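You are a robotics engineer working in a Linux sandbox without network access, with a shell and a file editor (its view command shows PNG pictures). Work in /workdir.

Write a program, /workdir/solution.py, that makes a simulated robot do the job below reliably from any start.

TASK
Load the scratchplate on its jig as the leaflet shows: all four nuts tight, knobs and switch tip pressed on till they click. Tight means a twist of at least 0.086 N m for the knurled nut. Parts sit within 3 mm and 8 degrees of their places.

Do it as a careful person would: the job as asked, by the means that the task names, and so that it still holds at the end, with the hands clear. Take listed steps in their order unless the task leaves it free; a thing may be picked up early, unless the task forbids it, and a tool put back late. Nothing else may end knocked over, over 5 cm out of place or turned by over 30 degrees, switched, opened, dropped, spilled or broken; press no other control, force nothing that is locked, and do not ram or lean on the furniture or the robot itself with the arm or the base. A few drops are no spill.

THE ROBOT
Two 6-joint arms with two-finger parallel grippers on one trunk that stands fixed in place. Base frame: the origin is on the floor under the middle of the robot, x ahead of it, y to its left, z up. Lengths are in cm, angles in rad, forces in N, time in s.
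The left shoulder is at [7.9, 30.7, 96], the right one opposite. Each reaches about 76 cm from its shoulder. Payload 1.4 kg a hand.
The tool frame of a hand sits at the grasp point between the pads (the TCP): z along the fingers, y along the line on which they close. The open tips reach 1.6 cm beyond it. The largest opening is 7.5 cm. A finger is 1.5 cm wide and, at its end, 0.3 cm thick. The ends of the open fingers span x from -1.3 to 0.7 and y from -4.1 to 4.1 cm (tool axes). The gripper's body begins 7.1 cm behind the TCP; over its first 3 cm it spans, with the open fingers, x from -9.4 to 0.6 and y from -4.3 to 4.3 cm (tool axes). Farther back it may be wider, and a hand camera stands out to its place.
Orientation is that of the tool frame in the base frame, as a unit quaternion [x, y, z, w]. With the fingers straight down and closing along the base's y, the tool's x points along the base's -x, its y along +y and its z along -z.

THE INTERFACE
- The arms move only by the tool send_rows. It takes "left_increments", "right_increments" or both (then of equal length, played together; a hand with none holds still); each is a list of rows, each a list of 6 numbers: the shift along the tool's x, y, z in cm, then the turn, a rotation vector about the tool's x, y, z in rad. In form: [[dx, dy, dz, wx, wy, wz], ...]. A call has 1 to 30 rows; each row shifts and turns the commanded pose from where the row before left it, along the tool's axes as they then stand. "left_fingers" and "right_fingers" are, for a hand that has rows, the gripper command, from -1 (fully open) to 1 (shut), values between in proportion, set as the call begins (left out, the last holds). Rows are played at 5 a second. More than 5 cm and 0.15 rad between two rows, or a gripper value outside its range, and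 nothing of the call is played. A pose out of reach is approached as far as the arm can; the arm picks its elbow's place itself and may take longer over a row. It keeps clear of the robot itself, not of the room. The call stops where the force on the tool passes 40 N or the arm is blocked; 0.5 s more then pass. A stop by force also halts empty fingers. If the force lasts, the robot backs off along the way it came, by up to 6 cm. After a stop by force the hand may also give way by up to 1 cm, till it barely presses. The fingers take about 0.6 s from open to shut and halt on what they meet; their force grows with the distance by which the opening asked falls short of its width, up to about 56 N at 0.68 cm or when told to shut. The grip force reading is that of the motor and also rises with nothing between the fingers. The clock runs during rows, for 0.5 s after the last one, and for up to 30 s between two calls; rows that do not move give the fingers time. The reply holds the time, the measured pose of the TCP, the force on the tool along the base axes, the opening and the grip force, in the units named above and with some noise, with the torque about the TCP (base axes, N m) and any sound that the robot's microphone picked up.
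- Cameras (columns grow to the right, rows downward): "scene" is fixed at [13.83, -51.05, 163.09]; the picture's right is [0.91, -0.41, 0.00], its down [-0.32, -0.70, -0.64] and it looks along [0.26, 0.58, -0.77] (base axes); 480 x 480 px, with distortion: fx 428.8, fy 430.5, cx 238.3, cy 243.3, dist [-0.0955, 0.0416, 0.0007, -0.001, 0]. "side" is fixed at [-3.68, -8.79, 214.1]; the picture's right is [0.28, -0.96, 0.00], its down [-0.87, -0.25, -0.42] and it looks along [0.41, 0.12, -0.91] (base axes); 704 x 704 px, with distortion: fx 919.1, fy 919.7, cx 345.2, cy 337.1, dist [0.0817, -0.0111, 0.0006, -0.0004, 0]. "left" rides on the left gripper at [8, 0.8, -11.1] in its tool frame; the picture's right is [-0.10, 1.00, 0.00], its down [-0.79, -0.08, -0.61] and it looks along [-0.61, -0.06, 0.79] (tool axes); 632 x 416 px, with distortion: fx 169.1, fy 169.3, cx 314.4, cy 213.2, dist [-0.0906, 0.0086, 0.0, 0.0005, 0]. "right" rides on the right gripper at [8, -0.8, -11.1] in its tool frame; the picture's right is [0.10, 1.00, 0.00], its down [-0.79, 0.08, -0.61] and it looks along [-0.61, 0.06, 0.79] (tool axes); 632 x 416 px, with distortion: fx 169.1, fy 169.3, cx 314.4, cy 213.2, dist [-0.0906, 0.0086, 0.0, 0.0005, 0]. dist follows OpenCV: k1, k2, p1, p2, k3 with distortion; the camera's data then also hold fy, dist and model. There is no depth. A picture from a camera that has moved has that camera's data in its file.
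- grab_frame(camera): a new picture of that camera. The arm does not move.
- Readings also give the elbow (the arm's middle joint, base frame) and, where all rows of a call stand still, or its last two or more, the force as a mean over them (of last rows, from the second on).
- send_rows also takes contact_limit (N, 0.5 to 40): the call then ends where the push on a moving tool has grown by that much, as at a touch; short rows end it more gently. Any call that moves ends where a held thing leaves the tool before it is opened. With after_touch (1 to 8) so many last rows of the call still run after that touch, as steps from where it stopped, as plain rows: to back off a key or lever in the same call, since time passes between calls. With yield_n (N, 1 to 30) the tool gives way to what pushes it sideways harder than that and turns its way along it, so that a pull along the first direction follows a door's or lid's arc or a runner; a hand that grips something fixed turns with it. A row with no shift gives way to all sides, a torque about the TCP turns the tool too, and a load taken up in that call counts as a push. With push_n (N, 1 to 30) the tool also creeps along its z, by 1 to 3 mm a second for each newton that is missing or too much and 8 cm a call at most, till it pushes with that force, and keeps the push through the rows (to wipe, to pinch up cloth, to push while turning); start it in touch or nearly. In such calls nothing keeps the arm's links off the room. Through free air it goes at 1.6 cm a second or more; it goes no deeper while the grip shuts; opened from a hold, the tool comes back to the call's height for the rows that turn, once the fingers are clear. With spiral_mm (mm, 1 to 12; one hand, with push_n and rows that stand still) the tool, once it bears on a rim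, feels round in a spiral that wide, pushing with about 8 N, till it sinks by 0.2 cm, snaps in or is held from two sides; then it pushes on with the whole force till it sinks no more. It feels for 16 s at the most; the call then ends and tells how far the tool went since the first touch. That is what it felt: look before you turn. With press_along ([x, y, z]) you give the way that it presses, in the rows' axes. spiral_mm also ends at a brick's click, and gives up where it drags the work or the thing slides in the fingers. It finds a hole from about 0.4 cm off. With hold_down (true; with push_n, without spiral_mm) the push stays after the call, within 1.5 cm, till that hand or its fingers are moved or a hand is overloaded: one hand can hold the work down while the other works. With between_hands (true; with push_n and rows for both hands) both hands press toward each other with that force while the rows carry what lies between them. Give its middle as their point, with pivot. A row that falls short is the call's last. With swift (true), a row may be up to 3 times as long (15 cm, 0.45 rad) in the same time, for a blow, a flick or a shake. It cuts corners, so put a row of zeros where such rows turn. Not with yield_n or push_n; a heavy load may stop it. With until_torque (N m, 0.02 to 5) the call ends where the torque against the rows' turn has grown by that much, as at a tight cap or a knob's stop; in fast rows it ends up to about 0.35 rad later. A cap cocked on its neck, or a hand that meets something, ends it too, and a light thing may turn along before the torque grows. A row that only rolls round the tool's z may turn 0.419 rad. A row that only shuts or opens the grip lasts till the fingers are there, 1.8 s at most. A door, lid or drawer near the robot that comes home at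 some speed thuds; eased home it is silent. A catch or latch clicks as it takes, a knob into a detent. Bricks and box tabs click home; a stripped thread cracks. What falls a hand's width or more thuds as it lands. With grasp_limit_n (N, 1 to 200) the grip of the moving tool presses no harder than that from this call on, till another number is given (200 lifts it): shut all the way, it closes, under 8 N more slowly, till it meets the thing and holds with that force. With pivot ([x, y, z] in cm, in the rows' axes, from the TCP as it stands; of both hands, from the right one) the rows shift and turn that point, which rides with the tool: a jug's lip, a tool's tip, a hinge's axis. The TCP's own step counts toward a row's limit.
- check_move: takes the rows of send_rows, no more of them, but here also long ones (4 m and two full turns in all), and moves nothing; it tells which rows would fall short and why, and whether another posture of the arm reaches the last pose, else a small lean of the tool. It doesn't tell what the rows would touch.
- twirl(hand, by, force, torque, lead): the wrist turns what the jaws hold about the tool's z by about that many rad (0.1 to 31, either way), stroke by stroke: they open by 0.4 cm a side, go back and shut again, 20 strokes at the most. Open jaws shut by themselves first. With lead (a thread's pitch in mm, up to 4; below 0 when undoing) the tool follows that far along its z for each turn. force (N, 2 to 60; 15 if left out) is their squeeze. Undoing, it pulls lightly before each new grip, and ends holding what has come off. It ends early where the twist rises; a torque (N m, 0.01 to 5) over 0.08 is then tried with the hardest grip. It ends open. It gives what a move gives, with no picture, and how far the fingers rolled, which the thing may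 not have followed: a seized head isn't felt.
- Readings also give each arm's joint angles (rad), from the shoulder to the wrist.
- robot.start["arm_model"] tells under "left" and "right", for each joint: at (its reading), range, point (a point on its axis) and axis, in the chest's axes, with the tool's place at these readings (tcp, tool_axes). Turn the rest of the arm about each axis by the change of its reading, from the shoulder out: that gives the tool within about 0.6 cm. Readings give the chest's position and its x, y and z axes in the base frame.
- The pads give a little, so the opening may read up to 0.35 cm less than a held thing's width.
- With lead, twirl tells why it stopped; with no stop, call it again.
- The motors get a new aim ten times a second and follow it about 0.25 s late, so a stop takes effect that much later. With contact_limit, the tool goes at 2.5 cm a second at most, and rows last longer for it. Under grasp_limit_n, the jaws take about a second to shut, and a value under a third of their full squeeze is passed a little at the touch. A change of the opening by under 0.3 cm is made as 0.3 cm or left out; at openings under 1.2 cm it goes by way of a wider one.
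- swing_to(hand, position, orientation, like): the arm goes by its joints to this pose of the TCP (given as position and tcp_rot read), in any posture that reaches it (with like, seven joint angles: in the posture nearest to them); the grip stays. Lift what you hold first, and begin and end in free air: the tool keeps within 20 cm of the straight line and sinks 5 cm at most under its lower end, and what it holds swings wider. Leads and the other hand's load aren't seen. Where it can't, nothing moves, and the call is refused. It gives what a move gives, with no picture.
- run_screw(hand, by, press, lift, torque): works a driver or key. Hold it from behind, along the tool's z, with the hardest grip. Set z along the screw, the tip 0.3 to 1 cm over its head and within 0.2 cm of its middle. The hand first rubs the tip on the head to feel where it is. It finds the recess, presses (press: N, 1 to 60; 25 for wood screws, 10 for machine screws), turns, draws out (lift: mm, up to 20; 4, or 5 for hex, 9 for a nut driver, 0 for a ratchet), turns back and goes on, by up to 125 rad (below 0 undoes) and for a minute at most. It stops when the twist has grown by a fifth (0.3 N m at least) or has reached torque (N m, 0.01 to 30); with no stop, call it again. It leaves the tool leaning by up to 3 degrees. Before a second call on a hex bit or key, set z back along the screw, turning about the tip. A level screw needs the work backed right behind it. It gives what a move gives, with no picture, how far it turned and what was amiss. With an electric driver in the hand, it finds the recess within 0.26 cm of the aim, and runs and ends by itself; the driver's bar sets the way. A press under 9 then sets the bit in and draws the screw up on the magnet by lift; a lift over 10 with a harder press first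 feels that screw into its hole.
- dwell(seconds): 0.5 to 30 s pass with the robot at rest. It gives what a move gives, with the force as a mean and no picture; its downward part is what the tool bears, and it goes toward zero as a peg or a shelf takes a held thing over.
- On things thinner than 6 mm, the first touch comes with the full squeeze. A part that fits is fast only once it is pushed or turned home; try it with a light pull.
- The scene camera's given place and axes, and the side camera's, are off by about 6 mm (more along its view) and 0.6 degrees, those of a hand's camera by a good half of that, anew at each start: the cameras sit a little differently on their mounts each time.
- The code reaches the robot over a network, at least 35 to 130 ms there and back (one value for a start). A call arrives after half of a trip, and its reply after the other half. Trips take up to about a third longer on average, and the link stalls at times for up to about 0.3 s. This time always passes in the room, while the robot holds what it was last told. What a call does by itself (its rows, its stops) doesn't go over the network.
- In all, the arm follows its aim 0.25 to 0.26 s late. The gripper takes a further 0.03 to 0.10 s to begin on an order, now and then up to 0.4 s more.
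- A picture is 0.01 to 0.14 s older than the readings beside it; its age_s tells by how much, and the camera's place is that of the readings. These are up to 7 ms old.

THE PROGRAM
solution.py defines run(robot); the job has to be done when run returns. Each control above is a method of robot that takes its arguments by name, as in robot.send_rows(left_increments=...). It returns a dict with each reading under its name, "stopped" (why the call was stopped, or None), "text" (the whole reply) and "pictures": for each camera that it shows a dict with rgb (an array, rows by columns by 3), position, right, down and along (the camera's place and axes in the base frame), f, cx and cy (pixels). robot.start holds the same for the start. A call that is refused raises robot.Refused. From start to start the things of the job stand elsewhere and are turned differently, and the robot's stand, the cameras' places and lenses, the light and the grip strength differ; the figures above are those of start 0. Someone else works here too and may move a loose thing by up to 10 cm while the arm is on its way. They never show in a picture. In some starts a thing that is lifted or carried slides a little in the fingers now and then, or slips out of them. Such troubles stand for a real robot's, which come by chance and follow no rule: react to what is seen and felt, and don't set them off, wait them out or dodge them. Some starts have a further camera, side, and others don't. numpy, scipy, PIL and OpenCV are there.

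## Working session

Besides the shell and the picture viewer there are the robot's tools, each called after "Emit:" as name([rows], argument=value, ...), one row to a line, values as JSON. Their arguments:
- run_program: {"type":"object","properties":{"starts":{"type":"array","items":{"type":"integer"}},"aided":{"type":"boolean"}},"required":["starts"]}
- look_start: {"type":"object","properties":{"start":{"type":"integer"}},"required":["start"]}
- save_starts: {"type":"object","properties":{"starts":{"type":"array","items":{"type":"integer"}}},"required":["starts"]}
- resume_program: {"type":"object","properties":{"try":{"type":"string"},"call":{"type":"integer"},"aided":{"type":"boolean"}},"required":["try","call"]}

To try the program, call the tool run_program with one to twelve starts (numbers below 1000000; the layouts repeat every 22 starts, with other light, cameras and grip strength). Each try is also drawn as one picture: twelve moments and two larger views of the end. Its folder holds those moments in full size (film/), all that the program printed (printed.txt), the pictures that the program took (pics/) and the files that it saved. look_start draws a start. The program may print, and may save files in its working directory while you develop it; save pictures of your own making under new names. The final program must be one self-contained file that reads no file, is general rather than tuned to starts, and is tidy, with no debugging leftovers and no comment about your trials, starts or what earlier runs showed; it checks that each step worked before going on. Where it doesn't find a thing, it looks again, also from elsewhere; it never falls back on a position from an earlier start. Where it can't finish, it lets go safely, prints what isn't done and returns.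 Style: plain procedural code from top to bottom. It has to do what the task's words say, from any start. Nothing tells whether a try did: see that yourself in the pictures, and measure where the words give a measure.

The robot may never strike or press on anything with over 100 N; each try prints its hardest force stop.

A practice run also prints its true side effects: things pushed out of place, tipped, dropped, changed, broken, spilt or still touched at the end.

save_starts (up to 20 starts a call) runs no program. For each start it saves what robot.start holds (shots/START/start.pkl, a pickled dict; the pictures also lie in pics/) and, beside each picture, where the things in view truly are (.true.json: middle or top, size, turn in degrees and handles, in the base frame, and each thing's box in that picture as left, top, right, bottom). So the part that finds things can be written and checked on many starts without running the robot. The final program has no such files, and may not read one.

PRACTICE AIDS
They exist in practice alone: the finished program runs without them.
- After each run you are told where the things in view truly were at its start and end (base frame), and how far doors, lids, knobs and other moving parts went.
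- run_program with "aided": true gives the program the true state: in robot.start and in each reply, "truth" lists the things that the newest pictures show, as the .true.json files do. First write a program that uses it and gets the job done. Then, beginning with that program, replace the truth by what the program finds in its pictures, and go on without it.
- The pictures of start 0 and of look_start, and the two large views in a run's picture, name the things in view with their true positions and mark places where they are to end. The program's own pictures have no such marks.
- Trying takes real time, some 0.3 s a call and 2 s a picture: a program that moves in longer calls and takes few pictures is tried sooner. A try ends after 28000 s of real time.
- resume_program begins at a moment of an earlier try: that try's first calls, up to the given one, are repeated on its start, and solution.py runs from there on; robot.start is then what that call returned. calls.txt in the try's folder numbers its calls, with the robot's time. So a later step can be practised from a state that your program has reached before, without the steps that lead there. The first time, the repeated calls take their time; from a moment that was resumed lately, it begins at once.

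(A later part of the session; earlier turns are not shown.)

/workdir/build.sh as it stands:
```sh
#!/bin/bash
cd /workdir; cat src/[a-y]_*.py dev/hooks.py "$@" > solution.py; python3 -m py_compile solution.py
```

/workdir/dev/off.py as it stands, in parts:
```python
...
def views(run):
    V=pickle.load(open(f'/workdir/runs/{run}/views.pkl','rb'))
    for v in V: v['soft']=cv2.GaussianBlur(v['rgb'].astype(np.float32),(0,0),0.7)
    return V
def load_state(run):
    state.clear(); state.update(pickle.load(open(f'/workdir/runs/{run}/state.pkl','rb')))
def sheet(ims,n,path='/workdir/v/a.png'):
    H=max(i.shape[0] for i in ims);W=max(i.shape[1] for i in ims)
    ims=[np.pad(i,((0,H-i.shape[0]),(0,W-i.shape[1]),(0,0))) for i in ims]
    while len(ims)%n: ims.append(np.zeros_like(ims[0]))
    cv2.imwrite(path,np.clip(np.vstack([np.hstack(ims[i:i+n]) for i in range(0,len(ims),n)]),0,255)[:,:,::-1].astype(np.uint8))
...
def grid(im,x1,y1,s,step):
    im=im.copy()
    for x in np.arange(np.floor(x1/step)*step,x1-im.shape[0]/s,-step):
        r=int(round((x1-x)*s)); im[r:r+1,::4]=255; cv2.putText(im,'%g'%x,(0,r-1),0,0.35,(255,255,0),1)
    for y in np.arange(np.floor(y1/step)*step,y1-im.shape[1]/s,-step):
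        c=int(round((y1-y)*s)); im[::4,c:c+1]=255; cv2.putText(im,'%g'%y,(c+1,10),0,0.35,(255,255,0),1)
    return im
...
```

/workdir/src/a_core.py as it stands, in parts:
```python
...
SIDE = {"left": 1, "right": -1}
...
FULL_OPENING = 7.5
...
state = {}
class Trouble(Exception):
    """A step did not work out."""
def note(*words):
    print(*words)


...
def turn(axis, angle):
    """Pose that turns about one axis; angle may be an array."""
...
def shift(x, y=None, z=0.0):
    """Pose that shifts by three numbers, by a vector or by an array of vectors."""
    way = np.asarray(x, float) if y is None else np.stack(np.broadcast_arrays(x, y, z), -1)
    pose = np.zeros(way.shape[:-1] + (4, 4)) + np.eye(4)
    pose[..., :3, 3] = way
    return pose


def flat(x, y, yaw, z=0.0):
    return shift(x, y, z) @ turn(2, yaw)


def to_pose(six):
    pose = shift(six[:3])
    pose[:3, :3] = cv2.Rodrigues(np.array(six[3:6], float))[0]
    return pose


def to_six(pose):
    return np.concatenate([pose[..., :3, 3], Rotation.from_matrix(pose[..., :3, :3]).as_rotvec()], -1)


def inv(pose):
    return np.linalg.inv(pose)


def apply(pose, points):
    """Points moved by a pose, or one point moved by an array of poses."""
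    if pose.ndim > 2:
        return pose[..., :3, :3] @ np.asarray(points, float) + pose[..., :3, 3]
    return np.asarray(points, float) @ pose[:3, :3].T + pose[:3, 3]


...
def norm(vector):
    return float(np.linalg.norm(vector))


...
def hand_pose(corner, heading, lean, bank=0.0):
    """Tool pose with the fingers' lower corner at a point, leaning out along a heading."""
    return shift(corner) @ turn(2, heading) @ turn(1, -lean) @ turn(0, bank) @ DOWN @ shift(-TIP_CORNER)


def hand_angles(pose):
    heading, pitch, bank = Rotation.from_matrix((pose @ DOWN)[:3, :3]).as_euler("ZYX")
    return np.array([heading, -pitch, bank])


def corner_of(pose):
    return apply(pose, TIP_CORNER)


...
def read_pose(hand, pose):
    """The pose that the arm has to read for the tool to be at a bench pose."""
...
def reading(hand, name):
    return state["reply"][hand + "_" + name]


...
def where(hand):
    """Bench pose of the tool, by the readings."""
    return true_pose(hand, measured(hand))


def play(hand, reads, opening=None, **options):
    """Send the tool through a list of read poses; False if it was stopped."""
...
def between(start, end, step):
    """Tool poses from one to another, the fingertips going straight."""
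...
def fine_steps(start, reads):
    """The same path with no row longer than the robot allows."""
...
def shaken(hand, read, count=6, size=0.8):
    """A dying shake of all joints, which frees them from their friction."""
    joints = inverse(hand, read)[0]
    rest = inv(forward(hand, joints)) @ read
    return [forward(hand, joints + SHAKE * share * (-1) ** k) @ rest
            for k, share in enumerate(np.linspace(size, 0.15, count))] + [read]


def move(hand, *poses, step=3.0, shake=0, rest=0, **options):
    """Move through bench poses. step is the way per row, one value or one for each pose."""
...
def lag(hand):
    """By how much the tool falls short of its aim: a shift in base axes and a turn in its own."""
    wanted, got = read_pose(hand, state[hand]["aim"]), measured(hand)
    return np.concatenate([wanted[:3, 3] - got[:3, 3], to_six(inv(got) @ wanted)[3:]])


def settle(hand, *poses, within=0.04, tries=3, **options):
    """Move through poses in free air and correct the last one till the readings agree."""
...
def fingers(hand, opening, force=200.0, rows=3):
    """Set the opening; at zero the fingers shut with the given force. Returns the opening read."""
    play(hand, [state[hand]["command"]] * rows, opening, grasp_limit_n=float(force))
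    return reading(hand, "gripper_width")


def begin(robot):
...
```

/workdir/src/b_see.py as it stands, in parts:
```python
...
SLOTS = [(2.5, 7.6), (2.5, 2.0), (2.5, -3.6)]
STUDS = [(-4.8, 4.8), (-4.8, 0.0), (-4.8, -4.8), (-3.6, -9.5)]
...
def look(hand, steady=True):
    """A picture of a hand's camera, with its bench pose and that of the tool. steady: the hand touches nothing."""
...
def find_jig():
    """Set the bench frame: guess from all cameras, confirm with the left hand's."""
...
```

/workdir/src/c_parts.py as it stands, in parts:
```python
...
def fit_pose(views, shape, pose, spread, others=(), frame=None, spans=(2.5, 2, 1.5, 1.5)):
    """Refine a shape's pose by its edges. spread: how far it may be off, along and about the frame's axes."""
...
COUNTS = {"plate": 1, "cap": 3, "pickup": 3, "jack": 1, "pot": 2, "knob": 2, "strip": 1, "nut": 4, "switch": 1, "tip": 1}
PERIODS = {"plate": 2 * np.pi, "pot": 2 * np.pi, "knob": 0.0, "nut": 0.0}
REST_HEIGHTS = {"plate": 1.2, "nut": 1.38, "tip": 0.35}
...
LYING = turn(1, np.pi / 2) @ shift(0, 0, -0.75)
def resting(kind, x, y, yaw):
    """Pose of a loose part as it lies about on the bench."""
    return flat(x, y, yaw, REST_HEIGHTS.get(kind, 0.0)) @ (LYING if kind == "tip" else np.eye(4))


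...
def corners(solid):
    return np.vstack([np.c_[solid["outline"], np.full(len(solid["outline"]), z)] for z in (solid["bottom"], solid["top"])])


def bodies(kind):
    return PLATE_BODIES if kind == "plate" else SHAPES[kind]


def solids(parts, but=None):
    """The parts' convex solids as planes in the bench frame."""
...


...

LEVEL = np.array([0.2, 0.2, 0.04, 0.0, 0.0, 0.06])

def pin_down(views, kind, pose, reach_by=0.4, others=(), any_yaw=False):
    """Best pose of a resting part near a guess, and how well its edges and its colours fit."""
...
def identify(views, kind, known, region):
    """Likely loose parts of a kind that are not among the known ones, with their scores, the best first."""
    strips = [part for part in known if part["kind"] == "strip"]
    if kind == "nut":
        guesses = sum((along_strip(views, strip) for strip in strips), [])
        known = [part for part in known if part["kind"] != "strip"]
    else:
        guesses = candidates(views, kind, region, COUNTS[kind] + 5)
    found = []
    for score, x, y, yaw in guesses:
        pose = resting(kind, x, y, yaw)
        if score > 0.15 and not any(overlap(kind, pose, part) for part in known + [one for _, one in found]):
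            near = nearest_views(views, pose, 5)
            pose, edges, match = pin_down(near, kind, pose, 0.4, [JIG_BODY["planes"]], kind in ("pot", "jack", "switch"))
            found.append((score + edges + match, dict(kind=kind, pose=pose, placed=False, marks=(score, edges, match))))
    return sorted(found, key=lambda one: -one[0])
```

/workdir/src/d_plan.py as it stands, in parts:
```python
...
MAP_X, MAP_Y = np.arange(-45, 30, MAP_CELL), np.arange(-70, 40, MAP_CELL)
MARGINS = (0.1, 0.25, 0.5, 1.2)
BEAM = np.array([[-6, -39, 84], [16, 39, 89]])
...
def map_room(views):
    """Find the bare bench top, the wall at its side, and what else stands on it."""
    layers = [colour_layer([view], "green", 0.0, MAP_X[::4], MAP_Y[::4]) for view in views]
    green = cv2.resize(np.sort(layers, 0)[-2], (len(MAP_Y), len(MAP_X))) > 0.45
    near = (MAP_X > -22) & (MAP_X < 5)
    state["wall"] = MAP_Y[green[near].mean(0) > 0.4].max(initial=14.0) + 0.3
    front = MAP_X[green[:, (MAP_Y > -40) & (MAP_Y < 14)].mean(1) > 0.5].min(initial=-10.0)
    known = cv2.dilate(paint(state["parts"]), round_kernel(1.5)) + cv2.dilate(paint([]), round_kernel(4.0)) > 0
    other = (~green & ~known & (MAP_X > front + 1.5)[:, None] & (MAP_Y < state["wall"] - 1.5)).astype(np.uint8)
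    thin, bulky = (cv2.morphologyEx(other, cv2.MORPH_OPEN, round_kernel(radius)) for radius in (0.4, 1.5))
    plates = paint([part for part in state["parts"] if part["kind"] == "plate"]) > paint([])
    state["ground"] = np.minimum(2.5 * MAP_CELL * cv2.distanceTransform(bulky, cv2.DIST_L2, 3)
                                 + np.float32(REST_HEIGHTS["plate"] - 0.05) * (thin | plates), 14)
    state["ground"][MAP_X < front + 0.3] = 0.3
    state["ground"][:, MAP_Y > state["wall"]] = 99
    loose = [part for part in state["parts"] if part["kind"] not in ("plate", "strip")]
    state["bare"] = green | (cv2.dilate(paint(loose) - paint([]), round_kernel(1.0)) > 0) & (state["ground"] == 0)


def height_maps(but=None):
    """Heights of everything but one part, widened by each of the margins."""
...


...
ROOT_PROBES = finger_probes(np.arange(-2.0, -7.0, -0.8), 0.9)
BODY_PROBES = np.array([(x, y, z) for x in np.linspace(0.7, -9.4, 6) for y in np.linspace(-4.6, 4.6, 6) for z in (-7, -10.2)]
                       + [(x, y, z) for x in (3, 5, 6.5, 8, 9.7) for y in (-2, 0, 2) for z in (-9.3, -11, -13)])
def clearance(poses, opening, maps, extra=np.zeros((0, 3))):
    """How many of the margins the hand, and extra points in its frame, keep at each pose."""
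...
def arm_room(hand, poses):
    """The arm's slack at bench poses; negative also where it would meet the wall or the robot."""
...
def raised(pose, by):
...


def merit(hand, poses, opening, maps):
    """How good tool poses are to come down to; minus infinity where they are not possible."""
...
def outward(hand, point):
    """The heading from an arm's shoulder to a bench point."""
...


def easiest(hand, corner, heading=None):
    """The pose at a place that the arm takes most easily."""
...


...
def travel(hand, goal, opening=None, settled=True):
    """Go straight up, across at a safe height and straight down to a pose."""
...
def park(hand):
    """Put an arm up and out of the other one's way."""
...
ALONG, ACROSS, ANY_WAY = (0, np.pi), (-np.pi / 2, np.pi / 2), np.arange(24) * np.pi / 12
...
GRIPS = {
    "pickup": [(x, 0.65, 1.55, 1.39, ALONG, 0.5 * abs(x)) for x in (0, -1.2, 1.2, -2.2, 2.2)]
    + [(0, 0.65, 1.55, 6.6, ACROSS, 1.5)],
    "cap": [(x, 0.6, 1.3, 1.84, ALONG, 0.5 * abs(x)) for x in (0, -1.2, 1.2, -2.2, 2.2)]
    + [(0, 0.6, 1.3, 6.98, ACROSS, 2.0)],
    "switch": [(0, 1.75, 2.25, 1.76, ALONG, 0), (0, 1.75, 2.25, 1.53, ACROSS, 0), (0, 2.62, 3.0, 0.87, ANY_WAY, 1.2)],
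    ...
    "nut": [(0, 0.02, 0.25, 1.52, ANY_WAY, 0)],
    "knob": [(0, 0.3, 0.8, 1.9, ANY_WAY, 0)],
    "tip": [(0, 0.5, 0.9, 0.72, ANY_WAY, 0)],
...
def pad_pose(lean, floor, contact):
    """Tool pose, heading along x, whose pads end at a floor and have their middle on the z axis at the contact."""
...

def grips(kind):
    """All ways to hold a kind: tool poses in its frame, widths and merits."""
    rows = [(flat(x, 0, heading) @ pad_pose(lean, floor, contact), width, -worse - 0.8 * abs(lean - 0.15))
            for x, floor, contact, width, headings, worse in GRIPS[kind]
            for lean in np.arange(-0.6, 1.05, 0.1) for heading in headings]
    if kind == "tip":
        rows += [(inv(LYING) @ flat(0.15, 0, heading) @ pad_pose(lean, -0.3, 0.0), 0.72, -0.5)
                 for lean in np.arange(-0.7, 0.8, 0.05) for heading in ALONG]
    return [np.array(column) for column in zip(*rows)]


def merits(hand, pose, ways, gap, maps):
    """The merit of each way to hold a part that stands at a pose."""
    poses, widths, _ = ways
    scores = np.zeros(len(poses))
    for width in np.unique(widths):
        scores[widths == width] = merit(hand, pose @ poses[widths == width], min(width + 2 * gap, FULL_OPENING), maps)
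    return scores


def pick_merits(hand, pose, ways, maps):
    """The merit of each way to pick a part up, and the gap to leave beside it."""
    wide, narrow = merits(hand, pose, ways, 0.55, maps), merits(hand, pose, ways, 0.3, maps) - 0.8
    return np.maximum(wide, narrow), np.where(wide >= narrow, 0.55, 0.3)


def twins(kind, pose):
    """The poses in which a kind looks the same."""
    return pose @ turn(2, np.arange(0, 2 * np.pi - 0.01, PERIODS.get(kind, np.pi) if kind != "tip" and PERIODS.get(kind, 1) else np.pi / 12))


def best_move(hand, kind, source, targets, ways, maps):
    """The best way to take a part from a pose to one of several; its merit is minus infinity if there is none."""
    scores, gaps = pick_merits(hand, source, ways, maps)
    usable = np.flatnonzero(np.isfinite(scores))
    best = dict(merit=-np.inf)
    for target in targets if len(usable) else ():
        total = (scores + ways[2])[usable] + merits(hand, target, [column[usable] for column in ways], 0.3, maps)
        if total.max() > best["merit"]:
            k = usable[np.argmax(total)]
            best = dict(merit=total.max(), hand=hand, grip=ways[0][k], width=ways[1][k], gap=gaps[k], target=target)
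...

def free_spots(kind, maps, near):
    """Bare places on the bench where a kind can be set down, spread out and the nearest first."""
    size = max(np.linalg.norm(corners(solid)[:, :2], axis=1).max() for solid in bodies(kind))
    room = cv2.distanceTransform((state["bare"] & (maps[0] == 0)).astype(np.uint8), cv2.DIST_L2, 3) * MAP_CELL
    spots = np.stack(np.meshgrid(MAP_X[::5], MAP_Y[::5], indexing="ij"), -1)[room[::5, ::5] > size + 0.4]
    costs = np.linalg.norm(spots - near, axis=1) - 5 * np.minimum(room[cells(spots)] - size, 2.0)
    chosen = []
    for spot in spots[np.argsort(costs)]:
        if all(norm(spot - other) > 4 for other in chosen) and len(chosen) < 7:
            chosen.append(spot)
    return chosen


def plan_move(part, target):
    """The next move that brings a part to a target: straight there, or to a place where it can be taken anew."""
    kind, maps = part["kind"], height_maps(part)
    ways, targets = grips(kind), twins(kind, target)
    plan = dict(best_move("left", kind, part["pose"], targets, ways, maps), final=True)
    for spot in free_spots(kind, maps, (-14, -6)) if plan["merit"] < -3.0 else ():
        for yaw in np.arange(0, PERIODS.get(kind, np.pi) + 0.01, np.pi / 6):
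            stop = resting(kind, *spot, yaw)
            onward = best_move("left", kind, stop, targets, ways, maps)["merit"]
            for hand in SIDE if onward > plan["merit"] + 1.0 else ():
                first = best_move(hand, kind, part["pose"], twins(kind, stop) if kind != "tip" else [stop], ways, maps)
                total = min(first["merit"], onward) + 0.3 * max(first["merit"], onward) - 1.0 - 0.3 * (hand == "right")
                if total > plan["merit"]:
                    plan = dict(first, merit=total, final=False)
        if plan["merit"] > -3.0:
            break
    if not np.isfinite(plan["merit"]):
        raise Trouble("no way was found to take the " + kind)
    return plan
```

```bash
cd /workdir && python3 - <<'E'
s=open('src/d_plan.py').read()
s=s.replace("(0, -1.2, 1.2, -2.2, 2.2)","(0, -1.2, 1.2, -2.0, 2.0, -2.6, 2.6)")
s=s.replace('"knob": [(0, 0.3, 0.8,','"knob": [(0, 0.35, 0.8,')
s=s.replace("MARGINS = (0.1, 0.25, 0.5, 1.2)","MARGINS = (0.1, 0.25, 0.5, 0.9)").replace("np.linspace(0.7, -9.4, 6) for y in np.linspace(-4.6, 4.6, 6)","np.linspace(0.7, -9.4, 7) for y in np.linspace(-4.6, 4.6, 7)")
a=s.index('def grips(kind)');b=s.index('def free_spots')
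s=s[:a]+'''def grips(kind):
    """All ways to hold a kind: tool poses in its frame, widths and merits."""
    rows = [(flat(x, 0, heading) @ pad_pose(lean, floor, contact), width, -worse - 0.8 * abs(lean - 0.15))
            for x, floor, contact, width, headings, worse in GRIPS[kind]
            for lean in np.arange(-0.6, 1.05, 0.1) for heading in headings]
    if kind == "tip":
        rows += [(inv(LYING) @ flat(0.15, 0, heading) @ pad_pose(lean, -0.3, 0.0), 0.72, -0.5)
                 for lean in np.arange(-0.7, 0.8, 0.05) for heading in ALONG]
    return [np.array(column) for column in zip(*rows)]


def merits(hand, poses, openings, maps):
    scores = np.zeros(len(poses))
    for opening in np.unique(openings):
        scores[openings == opening] = merit(hand, poses[openings == opening], min(opening, FULL_OPENING), maps)
    return scores


def approaches(hand, kind, pose, ways, maps):
    """For each way to hold a part at a pose: the merit, the tool's pose and its opening when it comes down.

    A long part may also be met with the hand rolled to one side; it rights itself between the pads."""
    poses, widths, _ = ways
    options = [(0.0, poses, widths + 1.1), (-0.8, poses, widths + 0.6)]
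    for bank in (-0.4, -0.22, 0.22, 0.4) if kind in ("pickup", "cap") else ():
        rolled = shift(0, 0, 1.4 + 0.3 * abs(bank)) @ turn(0, bank) @ shift(0, 0, -1.4) @ poses
        options.append((np.where(widths < 3, -0.8 - 3 * abs(bank), -np.inf), rolled, widths + 1.2))
    scores = np.array([bonus + merits(hand, pose @ tools, openings, maps) for bonus, tools, openings in options])
    best = np.argmax(scores, 0), np.arange(len(poses))
    return scores[best], *(np.array([option[k] for option in options])[best] for k in (1, 2))


def twins(kind, pose):
    """The poses in which a kind looks the same."""
    return pose @ turn(2, np.arange(0, 2 * np.pi - 0.01, np.pi / 12 if kind in ROUND else PERIODS.get(kind, np.pi)))


def best_move(hand, start, targets, ways, maps):
    """The best way from some approaches to one of some targets; its merit is minus infinity if there is none."""
    scores, tools, openings = start
    usable = np.flatnonzero(np.isfinite(scores))
    best = dict(merit=-np.inf)
    for target in targets if len(usable) else ():
        total = (scores + ways[2])[usable] + merits(hand, target @ ways[0][usable], ways[1][usable] + 0.6, maps)
        if total.max() > best["merit"]:
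            k = usable[np.argmax(total)]
            best = dict(merit=total.max(), hand=hand, approach=tools[k], opening=min(openings[k], FULL_OPENING),
                        grip=ways[0][k], width=ways[1][k], target=target)
    return best


'''+s[b:]
a=s.index('def plan_move')
s=s[:a]+'''def plan_move(part, target):
    """The next move that brings a part to a target: straight there, or to a place where it can be taken anew."""
    kind, maps = part["kind"], height_maps(part)
    ways, targets = grips(kind), twins(kind, target)
    starts = {hand: approaches(hand, kind, part["pose"], ways, maps) for hand in SIDE}
    plan = dict(best_move("left", starts["left"], targets, ways, maps), final=True)
    for spot in free_spots(kind, maps, (-14, -6)) if plan["merit"] < -2.5 else ():
        for yaw in np.arange(0, PERIODS.get(kind, np.pi) + 0.01, np.pi / 6):
            stop = resting(kind, *spot, yaw)
            firsts = [best_move(hand, starts[hand], [stop] if kind == "tip" else twins(kind, stop), ways, maps) for hand in SIDE]
            first = max(firsts, key=lambda option: option["merit"] - 0.3 * (option.get("hand") == "right"))
            if first["merit"] - 1.0 > plan["merit"]:
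                onward = max(best_move("left", approaches("left", kind, stop, ways, maps), targets, ways, maps)["merit"], -9)
                total = min(first["merit"], onward) + 0.3 * max(first["merit"], onward) - 1.0
                if total > plan["merit"]:
                    plan = dict(first, merit=total, final=False)
        if plan["merit"] > -3.0:
            break
    if not np.isfinite(plan["merit"]):
        raise Trouble("no way was found to take the " + kind)
    return plan
'''
open('src/d_plan.py','w').write(s)
s=open('src/c_parts.py').read()
s=s.replace('''"pot": 2 * np.pi, "knob": 0.0, "nut": 0.0}''','''"pot": 2 * np.pi, "tip": 2 * np.pi, "knob": 0.0, "nut": 0.0}
ROUND = ("knob", "nut", "tip")''').replace('kind in ("pot", "jack", "switch"))','kind in ("pot", "jack", "switch", "tip"))')
open('src/c_parts.py','w').write(s)
E
(python3 dev/t4.py 0 & python3 dev/t4.py 1; wait)
```

```text
23 J(65,23) pic-3.9 pot>r-1.6 tipNONE(-11,-38) 4s
28 J(65,23) capNONE(6,-15) tipNONE(-4,-17) 4s
33 J(65,23) cap-1.8 pot>r-2.1 tip>r-3.4 5s
24 J(64,23) pic>l-3.0 pic>l-3.0 pot-2.2 pot>l-1.6 tip-2.3 5s
30 J(50,28) pic-2.9 cap-1.5 tip>r-3.1 7s
35 J(64,22) cap>l-2.4 pot-2.3 jac>r-1.6 tip>r-3.2 knobNONE(-25,-33) 5s
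26 J(65,23) tip-2.1 knobNONE(3,-15) 4s
31 J(65,27) cap>l-7.9 pot>l-2.0 tip>l-10.2 12s
36 J(55,23) pic-2.3 4s
27 J(60,23) pic-1.6 pot>l-1.2 tip>r-3.4 6s
32 J(54,29) cap-3.1 tip>r-3.3 9s
43 J(59,23) pic-2.4 pot>r-1.5 pot>r-1.4 tip-1.8 6s
```

```bash
cd /workdir && cat > dev/t5.py <<'E'
exec(open('/workdir/dev/off.py').read())
K={**pickle.load(open('dev/known0.pkl','rb')),**pickle.load(open('dev/known1.pkl','rb'))}
ims=[]
for s,k,xy in ((35,'knob',(-25,-33)),(23,'tip',(-11,-38)),(28,'tip',(-4,-17)),(31,'tip',(-13,-29))):
    run='008_start%d'%s
    V=[v for v in views(run) if v['hand']=='left'];load_state(run);state['parts']=K[run]
    for h in SIDE: state[h].setdefault('drift',np.eye(4));state[h]['held']=None
    map_room(V);p=min(K[run],key=lambda p:norm(p['pose'][:2,3]-xy));state['parts']=[q for q in K[run] if q['kind'] in('strip','knob','tip')]
    maps=height_maps(p);ways=grips(k);m=maps[0];ims.append(np.dstack([np.clip(m*100,0,255),np.clip(m*15,0,255)+80*state['bare'],np.clip(m*5,0,255)])[::-1,::-1][200:600,400:900])
    for h in SIDE:
        P=p['pose']@ways[0];r=arm_room(h,P);c=clearance(P,ways[1][0]+.6,maps)
        print(s,h,(r>.08).sum(),(c>0).sum(),((r>.08)&(c>0)).sum(),[hand_angles(q).round(2).tolist() for q in P[(r>.08)&(c>0)][::6]][:5])
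    print(free_spots(k,maps,(-14,-6)))
sheet(ims,2)
E
python3 dev/t5.py
```

```text
35 left 156 0 0 []
35 right 234 0 0 []
[array([-14.,  -6.]), array([-18.,  -6.]), array([-14.5,  -2. ]), array([-16. ,  -9.5]), array([-12. ,  -9.5]), array([-18.5,  -2. ]), array([-20. ,  -9.5])]
23 left 54 36 0 []
23 right 14 36 4 [[1.22, 0.1, 0.0]]
[array([-14.,  -6.]), array([-18.,  -6.]), array([-14.5,  -2. ]), array([-16. ,  -9.5]), array([-12. ,  -9.5]), array([-18.5,  -2. ]), array([-20. ,  -9.5])]
28 left 58 6 0 []
28 right 113 6 0 []
[array([-14.,  -6.]), array([-18.,  -6.]), array([-14.5,  -2. ]), array([-16. ,  -9.5]), array([-12. ,  -9.5]), array([-18.5,  -2. ]), array([-20. ,  -9.5])]
31 left 8 56 8 [[0.3, 0.4, -0.0], [0.3, 0.7, -0.0]]
31 right 10 56 10 [[0.3, 0.3, -0.0], [0.3, 0.6, -0.0]]
[array([-14.,  -6.]), array([-18.,  -6.]), array([-14.5,  -2. ]), array([-16. ,  -9.5]), array([-12. ,  -9.5]), array([-18.5,  -2. ]), array([-20. ,  -9.5])]
```

View /workdir/v/a.png

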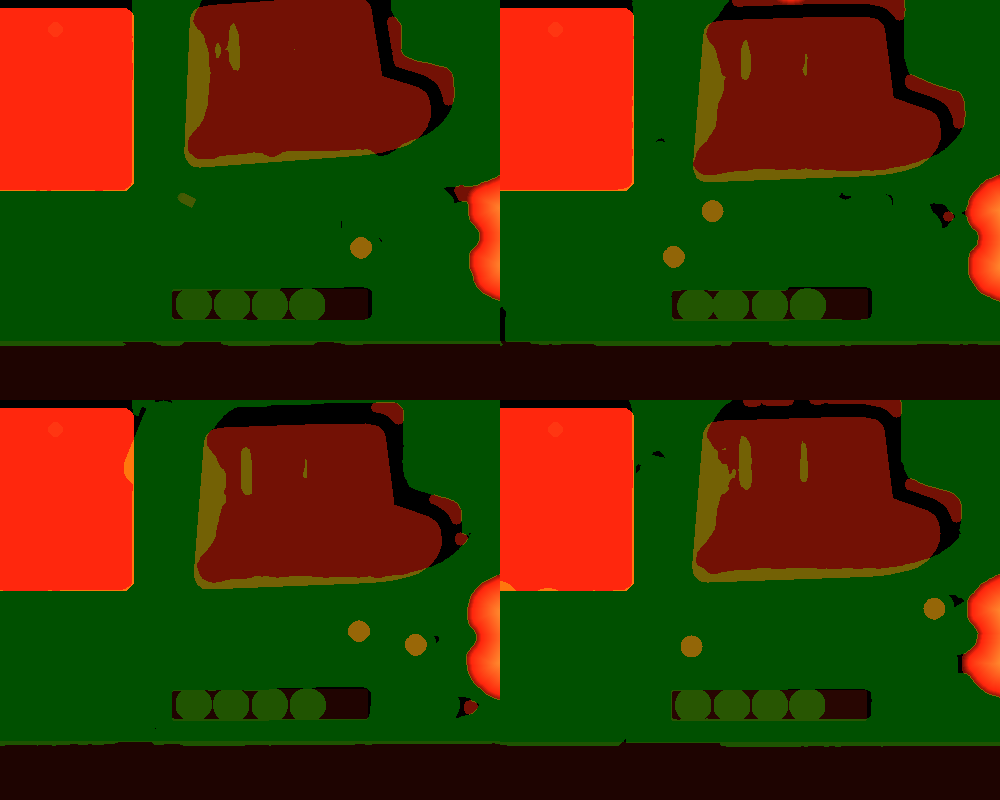

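```bash
cd /workdir && python3 - <<'E'
s=open('src/d_plan.py').read()
s=s.replace('''    state["ground"][MAP_X < front + 0.3] = 0.3\n''','')
s=s.replace("norm(spot - other) > 4 for other in chosen) and len(chosen) < 7","norm(spot - other) > 6 for other in chosen) and len(chosen) < 10")
s=s.replace("free_spots(kind, maps, (-14, -6))","free_spots(kind, maps, (-18, -5))")
open('src/d_plan.py','w').write(s)
s=open('src/c_parts.py').read()
s=s.replace("LEVEL = np.array([0.2, 0.2, 0.04,","LEVEL = np.array([0.2, 0.2, 0.0,")
open('src/c_parts.py','w').write(s)
E
(python3 dev/det2.py 0 & python3 dev/det2.py 1; wait) | cut -c1-170 | head -4; (python3 dev/t4.py 0 & python3 dev/t4.py 1; wait)
```

```text
23 |pla 2.2 |cap 1.7 |pic 1.6 |jac 2.1 / 1.0 |pot 1.9 / 0.7 |kno 2.4 |str 2.7(-20.5,-27.1) |nut 1.9 |swi 1.8 / 1.2 |tip 1.6 / 0.9 17s
26 |pla 2.2 |cap 2.4 |pic 1.8 |jac 2.0 / 0.9 |pot 1.8 |kno 1.6 |str 2.7(-20.6,-27.1) |nut 1.9 |swi 1.8 |tip 1.7 / 0.8 15s
28 |pla 2.3 |cap 1.5 |pic 1.7 |jac 1.9 Y-4 / 1.1 |pot 1.7 / 0.8 |kno 2.5 |str 2.7(-20.5,-27.0) |nut 2.0 |swi 1.8 |tip 1.4 / 0.9 21s
31 |pla 2.2 |cap 2.0 |pic 1.6 |jac 1.9 / 1.1 |pot 1.5 / 0.8 |kno 2.4 |str 2.7(-20.6,-27.0) |nut 1.9 / 0.9 |swi 1.7 / 1.5 |tip 2.2 / 0.9 18s
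23 J(65,23) pic-3.9 pot>r-1.5 tipNONE(-11,-38) 4s
28 J(65,23) capNONE(6,-15) tipNONE(-4,-17) 4s
33 J(65,23) cap-1.8 pot>r-2.1 tip>r-3.4 5s
24 J(64,23) pic>l-3.0 pic>l-3.1 pot-2.2 pot>r-1.5 tip-2.3 5s
30 J(50,28) pic-2.9 cap-1.6 tip>r-3.1 9s
35 J(64,22) cap>l-2.4 pot-2.3 jac>r-1.5 tip>r-3.2 8s
26 J(65,23) cap-1.7 tip-2.1 knobNONE(4,-15) 4s
31 J(65,27) cap>l-7.9 pot>l-2.0 tip>l-10.2 13s
36 J(55,23) pic-2.3 tip>l-2.5 5s
27 J(60,23) pic-1.6 pot>l-1.2 tip>r-3.4 9s
32 J(54,29) cap-3.1 tip>r-3.3 12s
43 J(59,23) pic-2.4 pot>l-1.5 pot>r-1.4 tip-1.8 6s
```

```bash
cd /workdir && cat > src/e_hands.py <<'E'


# ------------------------------------------------------------------ survey

BENCH_REGION = (-27.5, 16, -52, 20)
LOOKOUTS = {"left": [(-8, 6), (-19, 9), (-19, -6), (-19, -22), (-19, -38), (-6, -32), (-4, -14)],
            "right": [(-14, -20), (-6, -22), (-6, -38), (-20, -40), (-20, -26)]}


def lookout(hand, spot, height=13.0):
    """A pose within reach that has the hand's camera as nearly as may be over a spot."""
    heading = outward(hand, spot)
    back, lean = (grid.ravel() for grid in np.meshgrid(np.arange(0, 40, 2.0), (-0.3, -0.15, 0, 0.15, 0.3), indexing="ij"))
    poses = hand_pose((0, 0, height), heading, lean)
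    way = np.array(spot) - np.outer(back, [np.cos(heading), np.sin(heading)]) - apply(poses, (8, 0, -11))[:, :2]
    poses = shift(*way.T) @ poses
    return poses[np.argmax(arm_room(hand, poses) > 0.1)]


def take_turn(hand):
    """Get the other arm out of the way."""
    park("right" if hand == "left" else "left")


def look_round(hand, spots, height=13.0):
    """Views from over some spots."""
    take_turn(hand)
    views = []
    for spot in spots:
        travel(hand, lookout(hand, spot, height), FULL_OPENING, settled=False)
        views.append(look(hand))
    return views


def practise(hand):
    """Views of the jig in varied postures, which teach the arm its errors."""
    views = []
    for corner, heading, opening in (((-2, -4, 8), -0.5, 5.0), ((2, 4, 8), 0.4, 3.5), ((-12, -8, 9), 0.7, 7.5),
                                     ((-14, 2, 9), -0.9, 6.0), ((-16, -14, 9), 1.3, 7.5)):
        pose = easiest(hand, corner, heading)
        if arm_room(hand, pose[None])[0] > 0.1:
            travel(hand, pose, opening, settled=False)
            views.append(look(hand))
    return views


def of_kind(kind, placed=None):
    return [part for part in state["parts"] if part["kind"] == kind and placed in (None, part["placed"])]


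def add_missing(views, least, region=BENCH_REGION):
    """Add the parts that the views show and that are not known yet; True if none is missing then."""
    for kind, count in COUNTS.items():
        missing = count - len(of_kind(kind))
        if missing:
            state["parts"] += [part for score, part in identify(views, kind, state["parts"], region)[:missing] if score > least]
    return len(state["parts"]) == sum(COUNTS.values())


def survey():
    """Find the jig, calibrate the left arm on it, and find the parts and the room round them."""
    park("right")
    find_jig()
    look("left")
    views = look_round("left", LOOKOUTS["left"]) + practise("left")
    if not add_missing(views, 1.25):
        views += look_round("left", [(2, 10), (4, -16), (-14, 14)], 10.0) + look_round("right", LOOKOUTS["right"])
        add_missing(views, 0.9)
    map_room(views)


def seek(part):
    """Look for a part that is not where it was thought to be: near there first, then all over the bench."""
    state["parts"].remove(part) if False else state.update(parts=[one for one in state["parts"] if one is not part])
    x, y = part["pose"][:2, 3]
    views = []
    for hand, spots, least in (("left", [(x - 6, min(y, 9)), (x - 12, y - 8)], 1.4), ("left", LOOKOUTS["left"], 1.2),
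                               ("right", LOOKOUTS["right"], 1.0)):
        views += look_round(hand, spots)
        for score, found in identify(views, part["kind"], state["parts"], BENCH_REGION)[:1]:
            if score > least:
                part.update(found)
                state["parts"].append(part)
                return
    raise Trouble("the %s was not found" % part["kind"])


# ---------------------------------------------------------- pick and place

SQUEEZE = {"cap": 15, "tip": 20}


def height_of(part):
    return max(apply(part["pose"], corners(solid))[:, 2].max() for solid in bodies(part["kind"]))


def surroundings(part):
    """The solids that may hide a part."""
    near = [one for one in state["parts"] if norm(one["pose"][:2, 3] - part["pose"][:2, 3]) < 16]
    return solids(near, part) + [JIG_BODY["planes"]]


def level_frame(tool, point):
    """Level axes at a point, with y along the line on which the fingers close."""
    return flat(point[0], point[1], np.arctan2(tool[1, 1], tool[0, 1]) - np.pi / 2, point[2])


def refit_held(hand, view, spread, pose=None):
    """Refine where the held part sits in the hand; returns how well its edges fit."""
    part = state[hand]["held"]
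    pose = part["pose"] if pose is None else pose
    frame = level_frame(view["tool"], apply(view["tool"], (0, 0, 1)))
    part["pose"], fit = fit_pose([view], SHAPES[part["kind"]], pose, np.array(spread), surroundings(part), frame)
    part["grip"] = inv(view["tool"]) @ part["pose"]
    return fit


def pick(part, plan):
    """Take a part as planned. False if it stood elsewhere or was missed; its pose is then found anew."""
    hand, kind = plan["hand"], part["kind"]
    take_turn(hand)
    if not state[hand]["sights"]:
        look_round(hand, LOOKOUTS[hand][:2])
        practise(hand)
    tool = part["pose"] @ plan["approach"]
    above = height_of(part) + 0.9 - corner_of(tool)[2]
    travel(hand, raised(tool, above), plan["opening"])
    view = look(hand)
    found, edges, colours = pin_down([view], kind, part["pose"], 0.7, surroundings(part))
    note("pick", kind, hand, hand_angles(tool), "fit", edges, colours, to_six(inv(part["pose"]) @ found), view["agree"])
    if edges + colours < 0.6:
        seek(part)
        return False
    moved, part["pose"] = norm(found[:3, 3] - part["pose"][:3, 3]), found
    if moved > 0.5:
        return False
    tool = found @ plan["approach"]
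    move(hand, raised(tool, above - 0.3), tool, step=0.7, shake=6)
    blocked = lag(hand)[2] < -0.3
    width = 0.0 if blocked else fingers(hand, 0, SQUEEZE.get(kind, 30))
    note("  lag", lag(hand), "width", width, plan["width"], reading(hand, "finger_force"))
    if not -0.45 < width - plan["width"] < 0.2:
        fingers(hand, plan["opening"])
        move(hand, raised(tool, above))
        return False
    state[hand]["held"], part["grip"], part["width"] = part, inv(where(hand)) @ found, width
    view = look(hand, steady=False)
    guess = view["tool"] @ inv(plan["grip"])
    if np.allclose(plan["grip"], plan["approach"]):
        guess = shift(guess[0, 3], guess[1, 3], found[2, 3]) @ shift(-found[:3, 3]) @ found
    fit = refit_held(hand, view, (0.25, 0.04, 0.03, 0.005, 0.01, 0.04 * (kind not in ROUND)), guess)
    note("  held", fit, to_six(part["grip"] @ plan["grip"]), view["agree"])
    return True


def holds(hand):
    """Whether the part is still between the fingers."""
    return reading(hand, "gripper_width") > state[hand]["held"]["width"] - 0.4


def misfit(part, target):
    """How far a part is from a target sideways, and how far it is turned."""
    off = to_six(inv(target) @ part["pose"])
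    return norm(off[:2]), abs(off[5]) * (part["kind"] not in ROUND)


def align(hand, target, within=0.03):
    """Bring the held part to a pose in free air, by the picture."""
    part = state[hand]["held"]
    for _ in range(4):
        settle(hand, target @ inv(part["grip"]), within=0.05, tries=2)
        view = look(hand)
        fit = refit_held(hand, view, (0.02, 0.02, 0.02, 0.003, 0.005, 0.005))
        note("  align", fit, to_six(inv(target) @ part["pose"]), view["agree"])
        aside, turned = misfit(part, target)
        if aside < within and turned < 0.008:
            return


def work_down(hand, pose, rows=10, wiggle=0.0, shake=0.8):
    """Go down to a pose with the joints kept loose, circling a little on the way."""
    arm = state[hand]
    start = arm["aim"]
    path = []
    for k, share in enumerate(np.arange(1, rows + 1) / rows):
        way = start @ to_pose(to_six(inv(start) @ pose) * share)
        path.append(shift(wiggle * np.cos(k * 0.8), wiggle * np.sin(k * 0.8)) @ way)
    reads = shift(arm["lead"][:3]) @ read_pose(hand, np.array(path + [pose])) @ to_pose([0, 0, 0, *arm["lead"][3:]])
    loose = [shaken(hand, read, 1, shake * (-1) ** k)[0] for k, read in enumerate(reads[:-1])]
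    arm["aim"], arm["hurried"] = pose, False
    return play(hand, fine_steps(arm["command"], loose + shaken(hand, reads[-1], 4, shake)))


def let_go(hand, gap=0.3):
    """Take the pressure off, open a little and go up clear of the part."""
    part = state[hand]["held"]
    move(hand, where(hand), shake=4)
    fingers(hand, part["width"] + 0.2 + 2 * gap)
    state[hand]["held"] = None
    here = state[hand]["aim"]
    move(hand, raised(here, height_of(part) + 0.9 - corner_of(here)[2]), step=0.8, rest=1)
E
cat > dev/e5.py <<'E'

def tr(kind,pose):
    T=[t for t in state.get('truth',[]) if {'pickup':'coil','cap':'cap','pot':'potent'}.get(kind,kind) in t['name']]
    if not T: return None
    t=min(T,key=lambda t:norm(apply(inv(state['bench']),t['centre'])[:2]-pose[:2,3]))
    return (apply(inv(state['bench']),t['centre'])[:2].round(2).tolist(),t['yaw'],t['tilt'],t['foot_top_z'])
def seat_test(part,target,rim):
    for _ in range(6):
        plan=plan_move(part,target); note('plan',part['kind'],plan['hand'],plan['final'],plan['merit'])
        if not pick(part,plan): continue
        h=plan['hand'];T=plan['target']
        if not plan['final']:
            travel(h,raised(T,0.5)@inv(part['grip'])); work_down(h,raised(T,-0.1)@inv(part['grip'])); look(h,steady=False); let_go(h); part['pose']=T; continue
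        hover=raised(T,rim-T[2,3]+0.15)
        travel(h,raised(hover,0.5)@inv(part['grip'])); note('  holds',holds(h),reading(h,'gripper_width'))
        align(h,hover)
        for k in range(3):
            work_down(h,raised(T,-0.3)@inv(part['grip']),rows=12 if k==0 else 16,wiggle=(0,0.1,0.2)[k])
            v=look(h,steady=False); a=to_six(inv(T)@part['pose']); g=part['grip']
            fit=refit_held(h,v,(0.1,0.03,0.02,0.005,0.01,0.01))
            note('  pressed',k,a,'refit',fit,to_six(inv(T)@part['pose']),'F',reading(h,'ft_force'),v['agree'],tr(part['kind'],T))
            if part['pose'][2,3]<rim-0.2: break
        let_go(h); v=look(h)
        P,fit=fit_pose([v],SHAPES[part['kind']],part['pose'],np.array([.1,.1,.1,.02,.02,.02]),surroundings(part))
        note('  after',fit,to_six(inv(T)@P),tr(part['kind'],T)); part['pose']=P; part['placed']=True
        return
def main(robot):
    begin(robot); survey(); note('bench',state['bench'][:3,3],len(state['parts']),state['wall'])
    for kind,i,T,rim in [('pickup',0,flat(*SLOTS[0],0,2.3),2.6),('pickup',1,flat(*SLOTS[1],0,2.3),2.6),('cap',0,flat(*SLOTS[0],0,2.42),4.15),('cap',1,flat(*SLOTS[1],0,2.42),4.15),
        ('switch',0,flat(*STUDS[0],0,1.07),2.6),('pot',0,flat(*STUDS[1],0,2.3),2.6),('jack',0,flat(*STUDS[3],0,1.42),2.6)]:
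        P=sorted(of_kind(kind,False),key=lambda p:norm(p['pose'][:2,3]-[-14,-5]))[0]
        try: seat_test(P,T,rim)
        except Trouble as e: note('TROUBLE',e); break
E
sed -i 's/    state\["parts"\].remove(part) if False else state.update(parts=\[one for one in state\["parts"\] if one is not part\])/    state["parts"] = [one for one in state["parts"] if one is not part]/' src/e_hands.py; ./build.sh dev/e5.py
```

```text
(no output)
```

Emit:
run_program(starts=[0,26,30], aided=true)

```text
start 0: the program ran to its end; ended at 6 s after 6 calls; force stops 0; side effects: none; picture: runs/009_start0/film.png
truly, at the start (base frame, cm): single-coil pickup middle [38.9, 47.7, 75.0], turned -37.0 degrees; pickup cap middle [41.1, 28.5, 74.9], turned -99.0 degrees; single-coil pickup middle [42.5, 39.0, 75.0], turned -104.0 degrees; pickup cap middle [39.8, 21.6, 74.9], turned 75.0 degrees; single-coil pickup middle [42.1, 33.4, 75.0], turned -90.0 degrees; pickup cap middle [49.3, 24.5, 74.9], turned 7.0 degrees; toggle switch middle [54.9, 17.8, 76.5], turned -1.0 degrees; potentiometer middle [45.4, 5.1, 75.8], turned 20.0 degrees; potentiometer middle [45.3, -3.5, 75.8], turned 79.0 degrees; output jack middle [48.1, 12.9, 75.5], turned 170.0 degrees; tortoiseshell scratchplate middle [59.8, 1.2, 75.3], turned -90.0 degrees; knurled nut middle [39.1, 13.6, 75.5], turned -90.0 degrees; knurled nut middle [39.1, 9.8, 75.5], turned -90.0 degrees; knurled nut middle [39.1, 6.0, 75.5], turned -90.0 degrees; knurled nut middle [39.1, 2.2, 75.5], turned -90.0 degrees; dome knob middle [43.5, -8.3, 74.9], turned -59.0 degrees
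truly, at the end (base frame, cm): single-coil pickup middle [38.9, 47.7, 75.0], turned -37.0 degrees; pickup cap middle [41.1, 28.5, 74.9], turned -99.0 degrees; single-coil pickup middle [42.5, 39.0, 75.0], turned -104.0 degrees; pickup cap middle [39.8, 21.6, 74.9], turned 75.0 degrees; single-coil pickup middle [42.1, 33.4, 75.0], turned -90.0 degrees; pickup cap middle [49.3, 24.5, 74.9], turned 7.0 degrees; toggle switch middle [54.9, 17.8, 76.5], turned -1.0 degrees; potentiometer middle [45.4, 5.1, 75.8], turned 20.0 degrees; potentiometer middle [45.3, -3.5, 75.8], turned 79.0 degrees; output jack middle [48.1, 12.9, 75.5], turned 170.0 degrees; tortoiseshell scratchplate middle [59.8, 1.2, 75.3], turned -90.0 degrees; knurled nut middle [39.1, 13.6, 75.5], turned -90.0 degrees; knurled nut middle [39.1, 9.8, 75.5], turned -90.0 degrees; knurled nut middle [39.1, 6.0, 75.5], turned -90.0 degrees; knurled nut middle [39.1, 2.2, 75.5], turned -90.0 degrees; dome knob middle [43.5, -8.3, 74.9], turned -59.0 degrees
  try: main(_Spy(robot))
         ~~~~^^^^^^^^^^^^^
  File "solution.py", line 1635, in main
    begin(robot); survey(); note('bench',state['bench'][:3,3],len(state['parts']),state['wall'])
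                  ~~~~~~^^
  File "solution.py", line 1437, in survey
    views = look_round("left", LOOKOUTS["left"]) + practise("left")
            ~~~~~~~~~~^^^^^^^^^^^^^^^^^^^^^^^^^^
  File "solution.py", line 1402, in look_round
    travel(hand, lookout(hand, spot, height), FULL_OPENING, settled=False)
    ~~~~~~^^^^^^^^^^^^^^^^^^^^^^^^^^^^^^^^^^^^^^^^^^^^^^^^^^^^^^^^^^^^^^^^
  File "solution.py", line 1243, in travel
    raise Trouble("there is no free way")
<run_path>.Trouble: there is no free way

start 26: the program ran to its end; ended at 5 s after 6 calls; force stops 0; side effects: none; picture: runs/009_start26/film.png
truly, at the start (base frame, cm): single-coil pickup middle [49.0, 36.3, 75.0], turned 102.0 degrees; pickup cap middle [45.4, 15.6, 74.9], turned 90.0 degrees; single-coil pickup middle [50.5, 28.5, 75.0], turned -90.0 degrees; pickup cap middle [40.2, 3.2, 74.9], turned 174.0 degrees; single-coil pickup middle [50.7, 23.9, 75.0], turned -91.0 degrees; pickup cap middle [52.3, 16.6, 74.9], turned -10.0 degrees; toggle switch middle [43.4, 31.8, 76.5], turned 170.0 degrees; potentiometer middle [45.8, 7.9, 75.8], turned -136.0 degrees; potentiometer middle [49.3, -15.7, 75.8], turned 158.0 degrees; output jack middle [53.9, 5.4, 75.5], turned 175.0 degrees; tortoiseshell scratchplate middle [64.8, -8.7, 75.3], turned -90.0 degrees; knurled nut middle [44.1, 3.6, 75.5], turned -90.0 degrees; knurled nut middle [44.1, -0.2, 75.5], turned -90.0 degrees; knurled nut middle [44.1, -4.0, 75.5], turned -90.0 degrees; knurled nut middle [44.1, -7.8, 75.5], turned -90.0 degrees; dome knob middle [68.1, 8.2, 74.9], turned -78.0 degrees
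truly, at the end (base frame, cm): single-coil pickup middle [49.0, 36.3, 75.0], turned 102.0 degrees; pickup cap middle [45.4, 15.6, 74.9], turned 90.0 degrees; single-coil pickup middle [50.5, 28.5, 75.0], turned -90.0 degrees; pickup cap middle [40.2, 3.2, 74.9], turned 174.0 degrees; single-coil pickup middle [50.7, 23.9, 75.0], turned -91.0 degrees; pickup cap middle [52.3, 16.6, 74.9], turned -10.0 degrees; toggle switch middle [43.4, 31.8, 76.5], turned 170.0 degrees; potentiometer middle [45.8, 7.9, 75.8], turned -136.0 degrees; potentiometer middle [49.3, -15.7, 75.8], turned 158.0 degrees; output jack middle [53.9, 5.4, 75.5], turned 175.0 degrees; tortoiseshell scratchplate middle [64.8, -8.7, 75.3], turned -90.0 degrees; knurled nut middle [44.1, 3.6, 75.5], turned -90.0 degrees; knurled nut middle [44.1, -0.2, 75.5], turned -90.0 degrees; knurled nut middle [44.1, -4.0, 75.5], turned -90.0 degrees; knurled nut middle [44.1, -7.8, 75.5], turned -90.0 degrees; dome knob middle [68.1, 8.2, 74.9], turned -78.0 degrees
  try: main(_Spy(robot))
         ~~~~^^^^^^^^^^^^^
  File "solution.py", line 1635, in main
    begin(robot); survey(); note('bench',state['bench'][:3,3],len(state['parts']),state['wall'])
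                  ~~~~~~^^
  File "solution.py", line 1437, in survey
    views = look_round("left", LOOKOUTS["left"]) + practise("left")
            ~~~~~~~~~~^^^^^^^^^^^^^^^^^^^^^^^^^^
  File "solution.py", line 1402, in look_round
    travel(hand, lookout(hand, spot, height), FULL_OPENING, settled=False)
    ~~~~~~^^^^^^^^^^^^^^^^^^^^^^^^^^^^^^^^^^^^^^^^^^^^^^^^^^^^^^^^^^^^^^^^
  File "solution.py", line 1243, in travel
    raise Trouble("there is no free way")
<run_path>.Trouble: there is no free way

start 30: the program ran to its end; ended at 7 s after 6 calls; force stops 0; side effects: none; picture: runs/009_start30/film.png
truly, at the start (base frame, cm): single-coil pickup middle [38.3, 41.4, 75.0], turned -11.0 degrees; pickup cap middle [25.5, 22.7, 74.9], turned -11.0 degrees; single-coil pickup middle [29.1, 43.4, 75.0], turned 88.0 degrees; pickup cap middle [33.0, 19.4, 74.9], turned -106.0 degrees; single-coil pickup middle [37.3, 27.9, 75.0], turned -3.0 degrees; pickup cap middle [35.0, 14.7, 74.9], turned -83.0 degrees; toggle switch middle [30.6, 25.3, 76.5], turned -31.0 degrees; potentiometer middle [23.8, 32.1, 75.8], turned 3.0 degrees; potentiometer middle [37.8, 8.5, 75.8], turned -67.0 degrees; output jack middle [35.9, 3.5, 75.5], turned 72.0 degrees; tortoiseshell scratchplate middle [52.1, -2.6, 75.3], turned -97.0 degrees; knurled nut middle [29.1, 8.6, 75.5], turned -90.0 degrees; knurled nut middle [29.1, 4.8, 75.5], turned -90.0 degrees; knurled nut middle [29.1, 1.0, 75.5], turned -90.0 degrees; knurled nut middle [29.1, -2.8, 75.5], turned -90.0 degrees; dome knob middle [24.7, -4.7, 74.9], turned -170.0 degrees
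truly, at the end (base frame, cm): single-coil pickup middle [38.3, 41.4, 75.0], turned -11.0 degrees; pickup cap middle [25.5, 22.7, 74.9], turned -11.0 degrees; single-coil pickup middle [29.1, 43.4, 75.0], turned 88.0 degrees; pickup cap middle [33.0, 19.4, 74.9], turned -106.0 degrees; single-coil pickup middle [37.3, 27.9, 75.0], turned -3.0 degrees; pickup cap middle [35.0, 14.7, 74.9], turned -83.0 degrees; toggle switch middle [30.6, 25.3, 76.5], turned -31.0 degrees; potentiometer middle [23.8, 32.1, 75.8], turned 3.0 degrees; potentiometer middle [37.8, 8.5, 75.8], turned -67.0 degrees; output jack middle [35.9, 3.5, 75.5], turned 72.0 degrees; tortoiseshell scratchplate middle [52.1, -2.6, 75.3], turned -97.0 degrees; knurled nut middle [29.1, 8.6, 75.5], turned -90.0 degrees; knurled nut middle [29.1, 4.8, 75.5], turned -90.0 degrees; knurled nut middle [29.1, 1.0, 75.5], turned -90.0 degrees; knurled nut middle [29.1, -2.8, 75.5], turned -90.0 degrees; dome knob middle [24.7, -4.7, 74.9], turned -170.0 degrees
  try: main(_Spy(robot))
         ~~~~^^^^^^^^^^^^^
  File "solution.py", line 1635, in main
    begin(robot); survey(); note('bench',state['bench'][:3,3],len(state['parts']),state['wall'])
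                  ~~~~~~^^
  File "solution.py", line 1437, in survey
    views = look_round("left", LOOKOUTS["left"]) + practise("left")
            ~~~~~~~~~~^^^^^^^^^^^^^^^^^^^^^^^^^^
  File "solution.py", line 1402, in look_round
    travel(hand, lookout(hand, spot, height), FULL_OPENING, settled=False)
    ~~~~~~^^^^^^^^^^^^^^^^^^^^^^^^^^^^^^^^^^^^^^^^^^^^^^^^^^^^^^^^^^^^^^^^
  File "solution.py", line 1243, in travel
    raise Trouble("there is no free way")
<run_path>.Trouble: there is no free way
```

```bash
cd /workdir && cat > dev/t5.py <<'E'
exec(open('/workdir/dev/off.py').read())
load_state('009_start0');h='left'
g=lookout(h,(-8,6));s=state[h]['aim'];print(corner_of(s),hand_angles(s),corner_of(g),hand_angles(g))
path=np.array(between(s,raised(g,6),0.7));print(arm_room(h,path));m=height_maps();print(clearance(path,7.5,m),m[0].dtype,m[0].max())
E
python3 dev/t5.py
```

```text
[-19.915  -8.029  19.   ] [ 0.001  0.35  -0.   ] [-3.318  7.026 13.   ] [ 0.216  0.3   -0.   ]
[ 0.634  0.629  0.625  0.619  0.614  0.607  0.601  0.594  0.586  0.578  0.569  0.559  0.549  0.538  0.527  0.515  0.502  0.488  0.473  0.458  0.441  0.423  0.403  0.382  0.359  0.333  0.305  0.273
  0.203  0.104 -0.034 -0.288 -0.316]
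[3 3 3 3 3 3 3 3 3 3 3 3 3 3 3 3 3 3 3 3 3 3 3 3 3 3 3 3 3 3 3 3 3] float32 3.6
```

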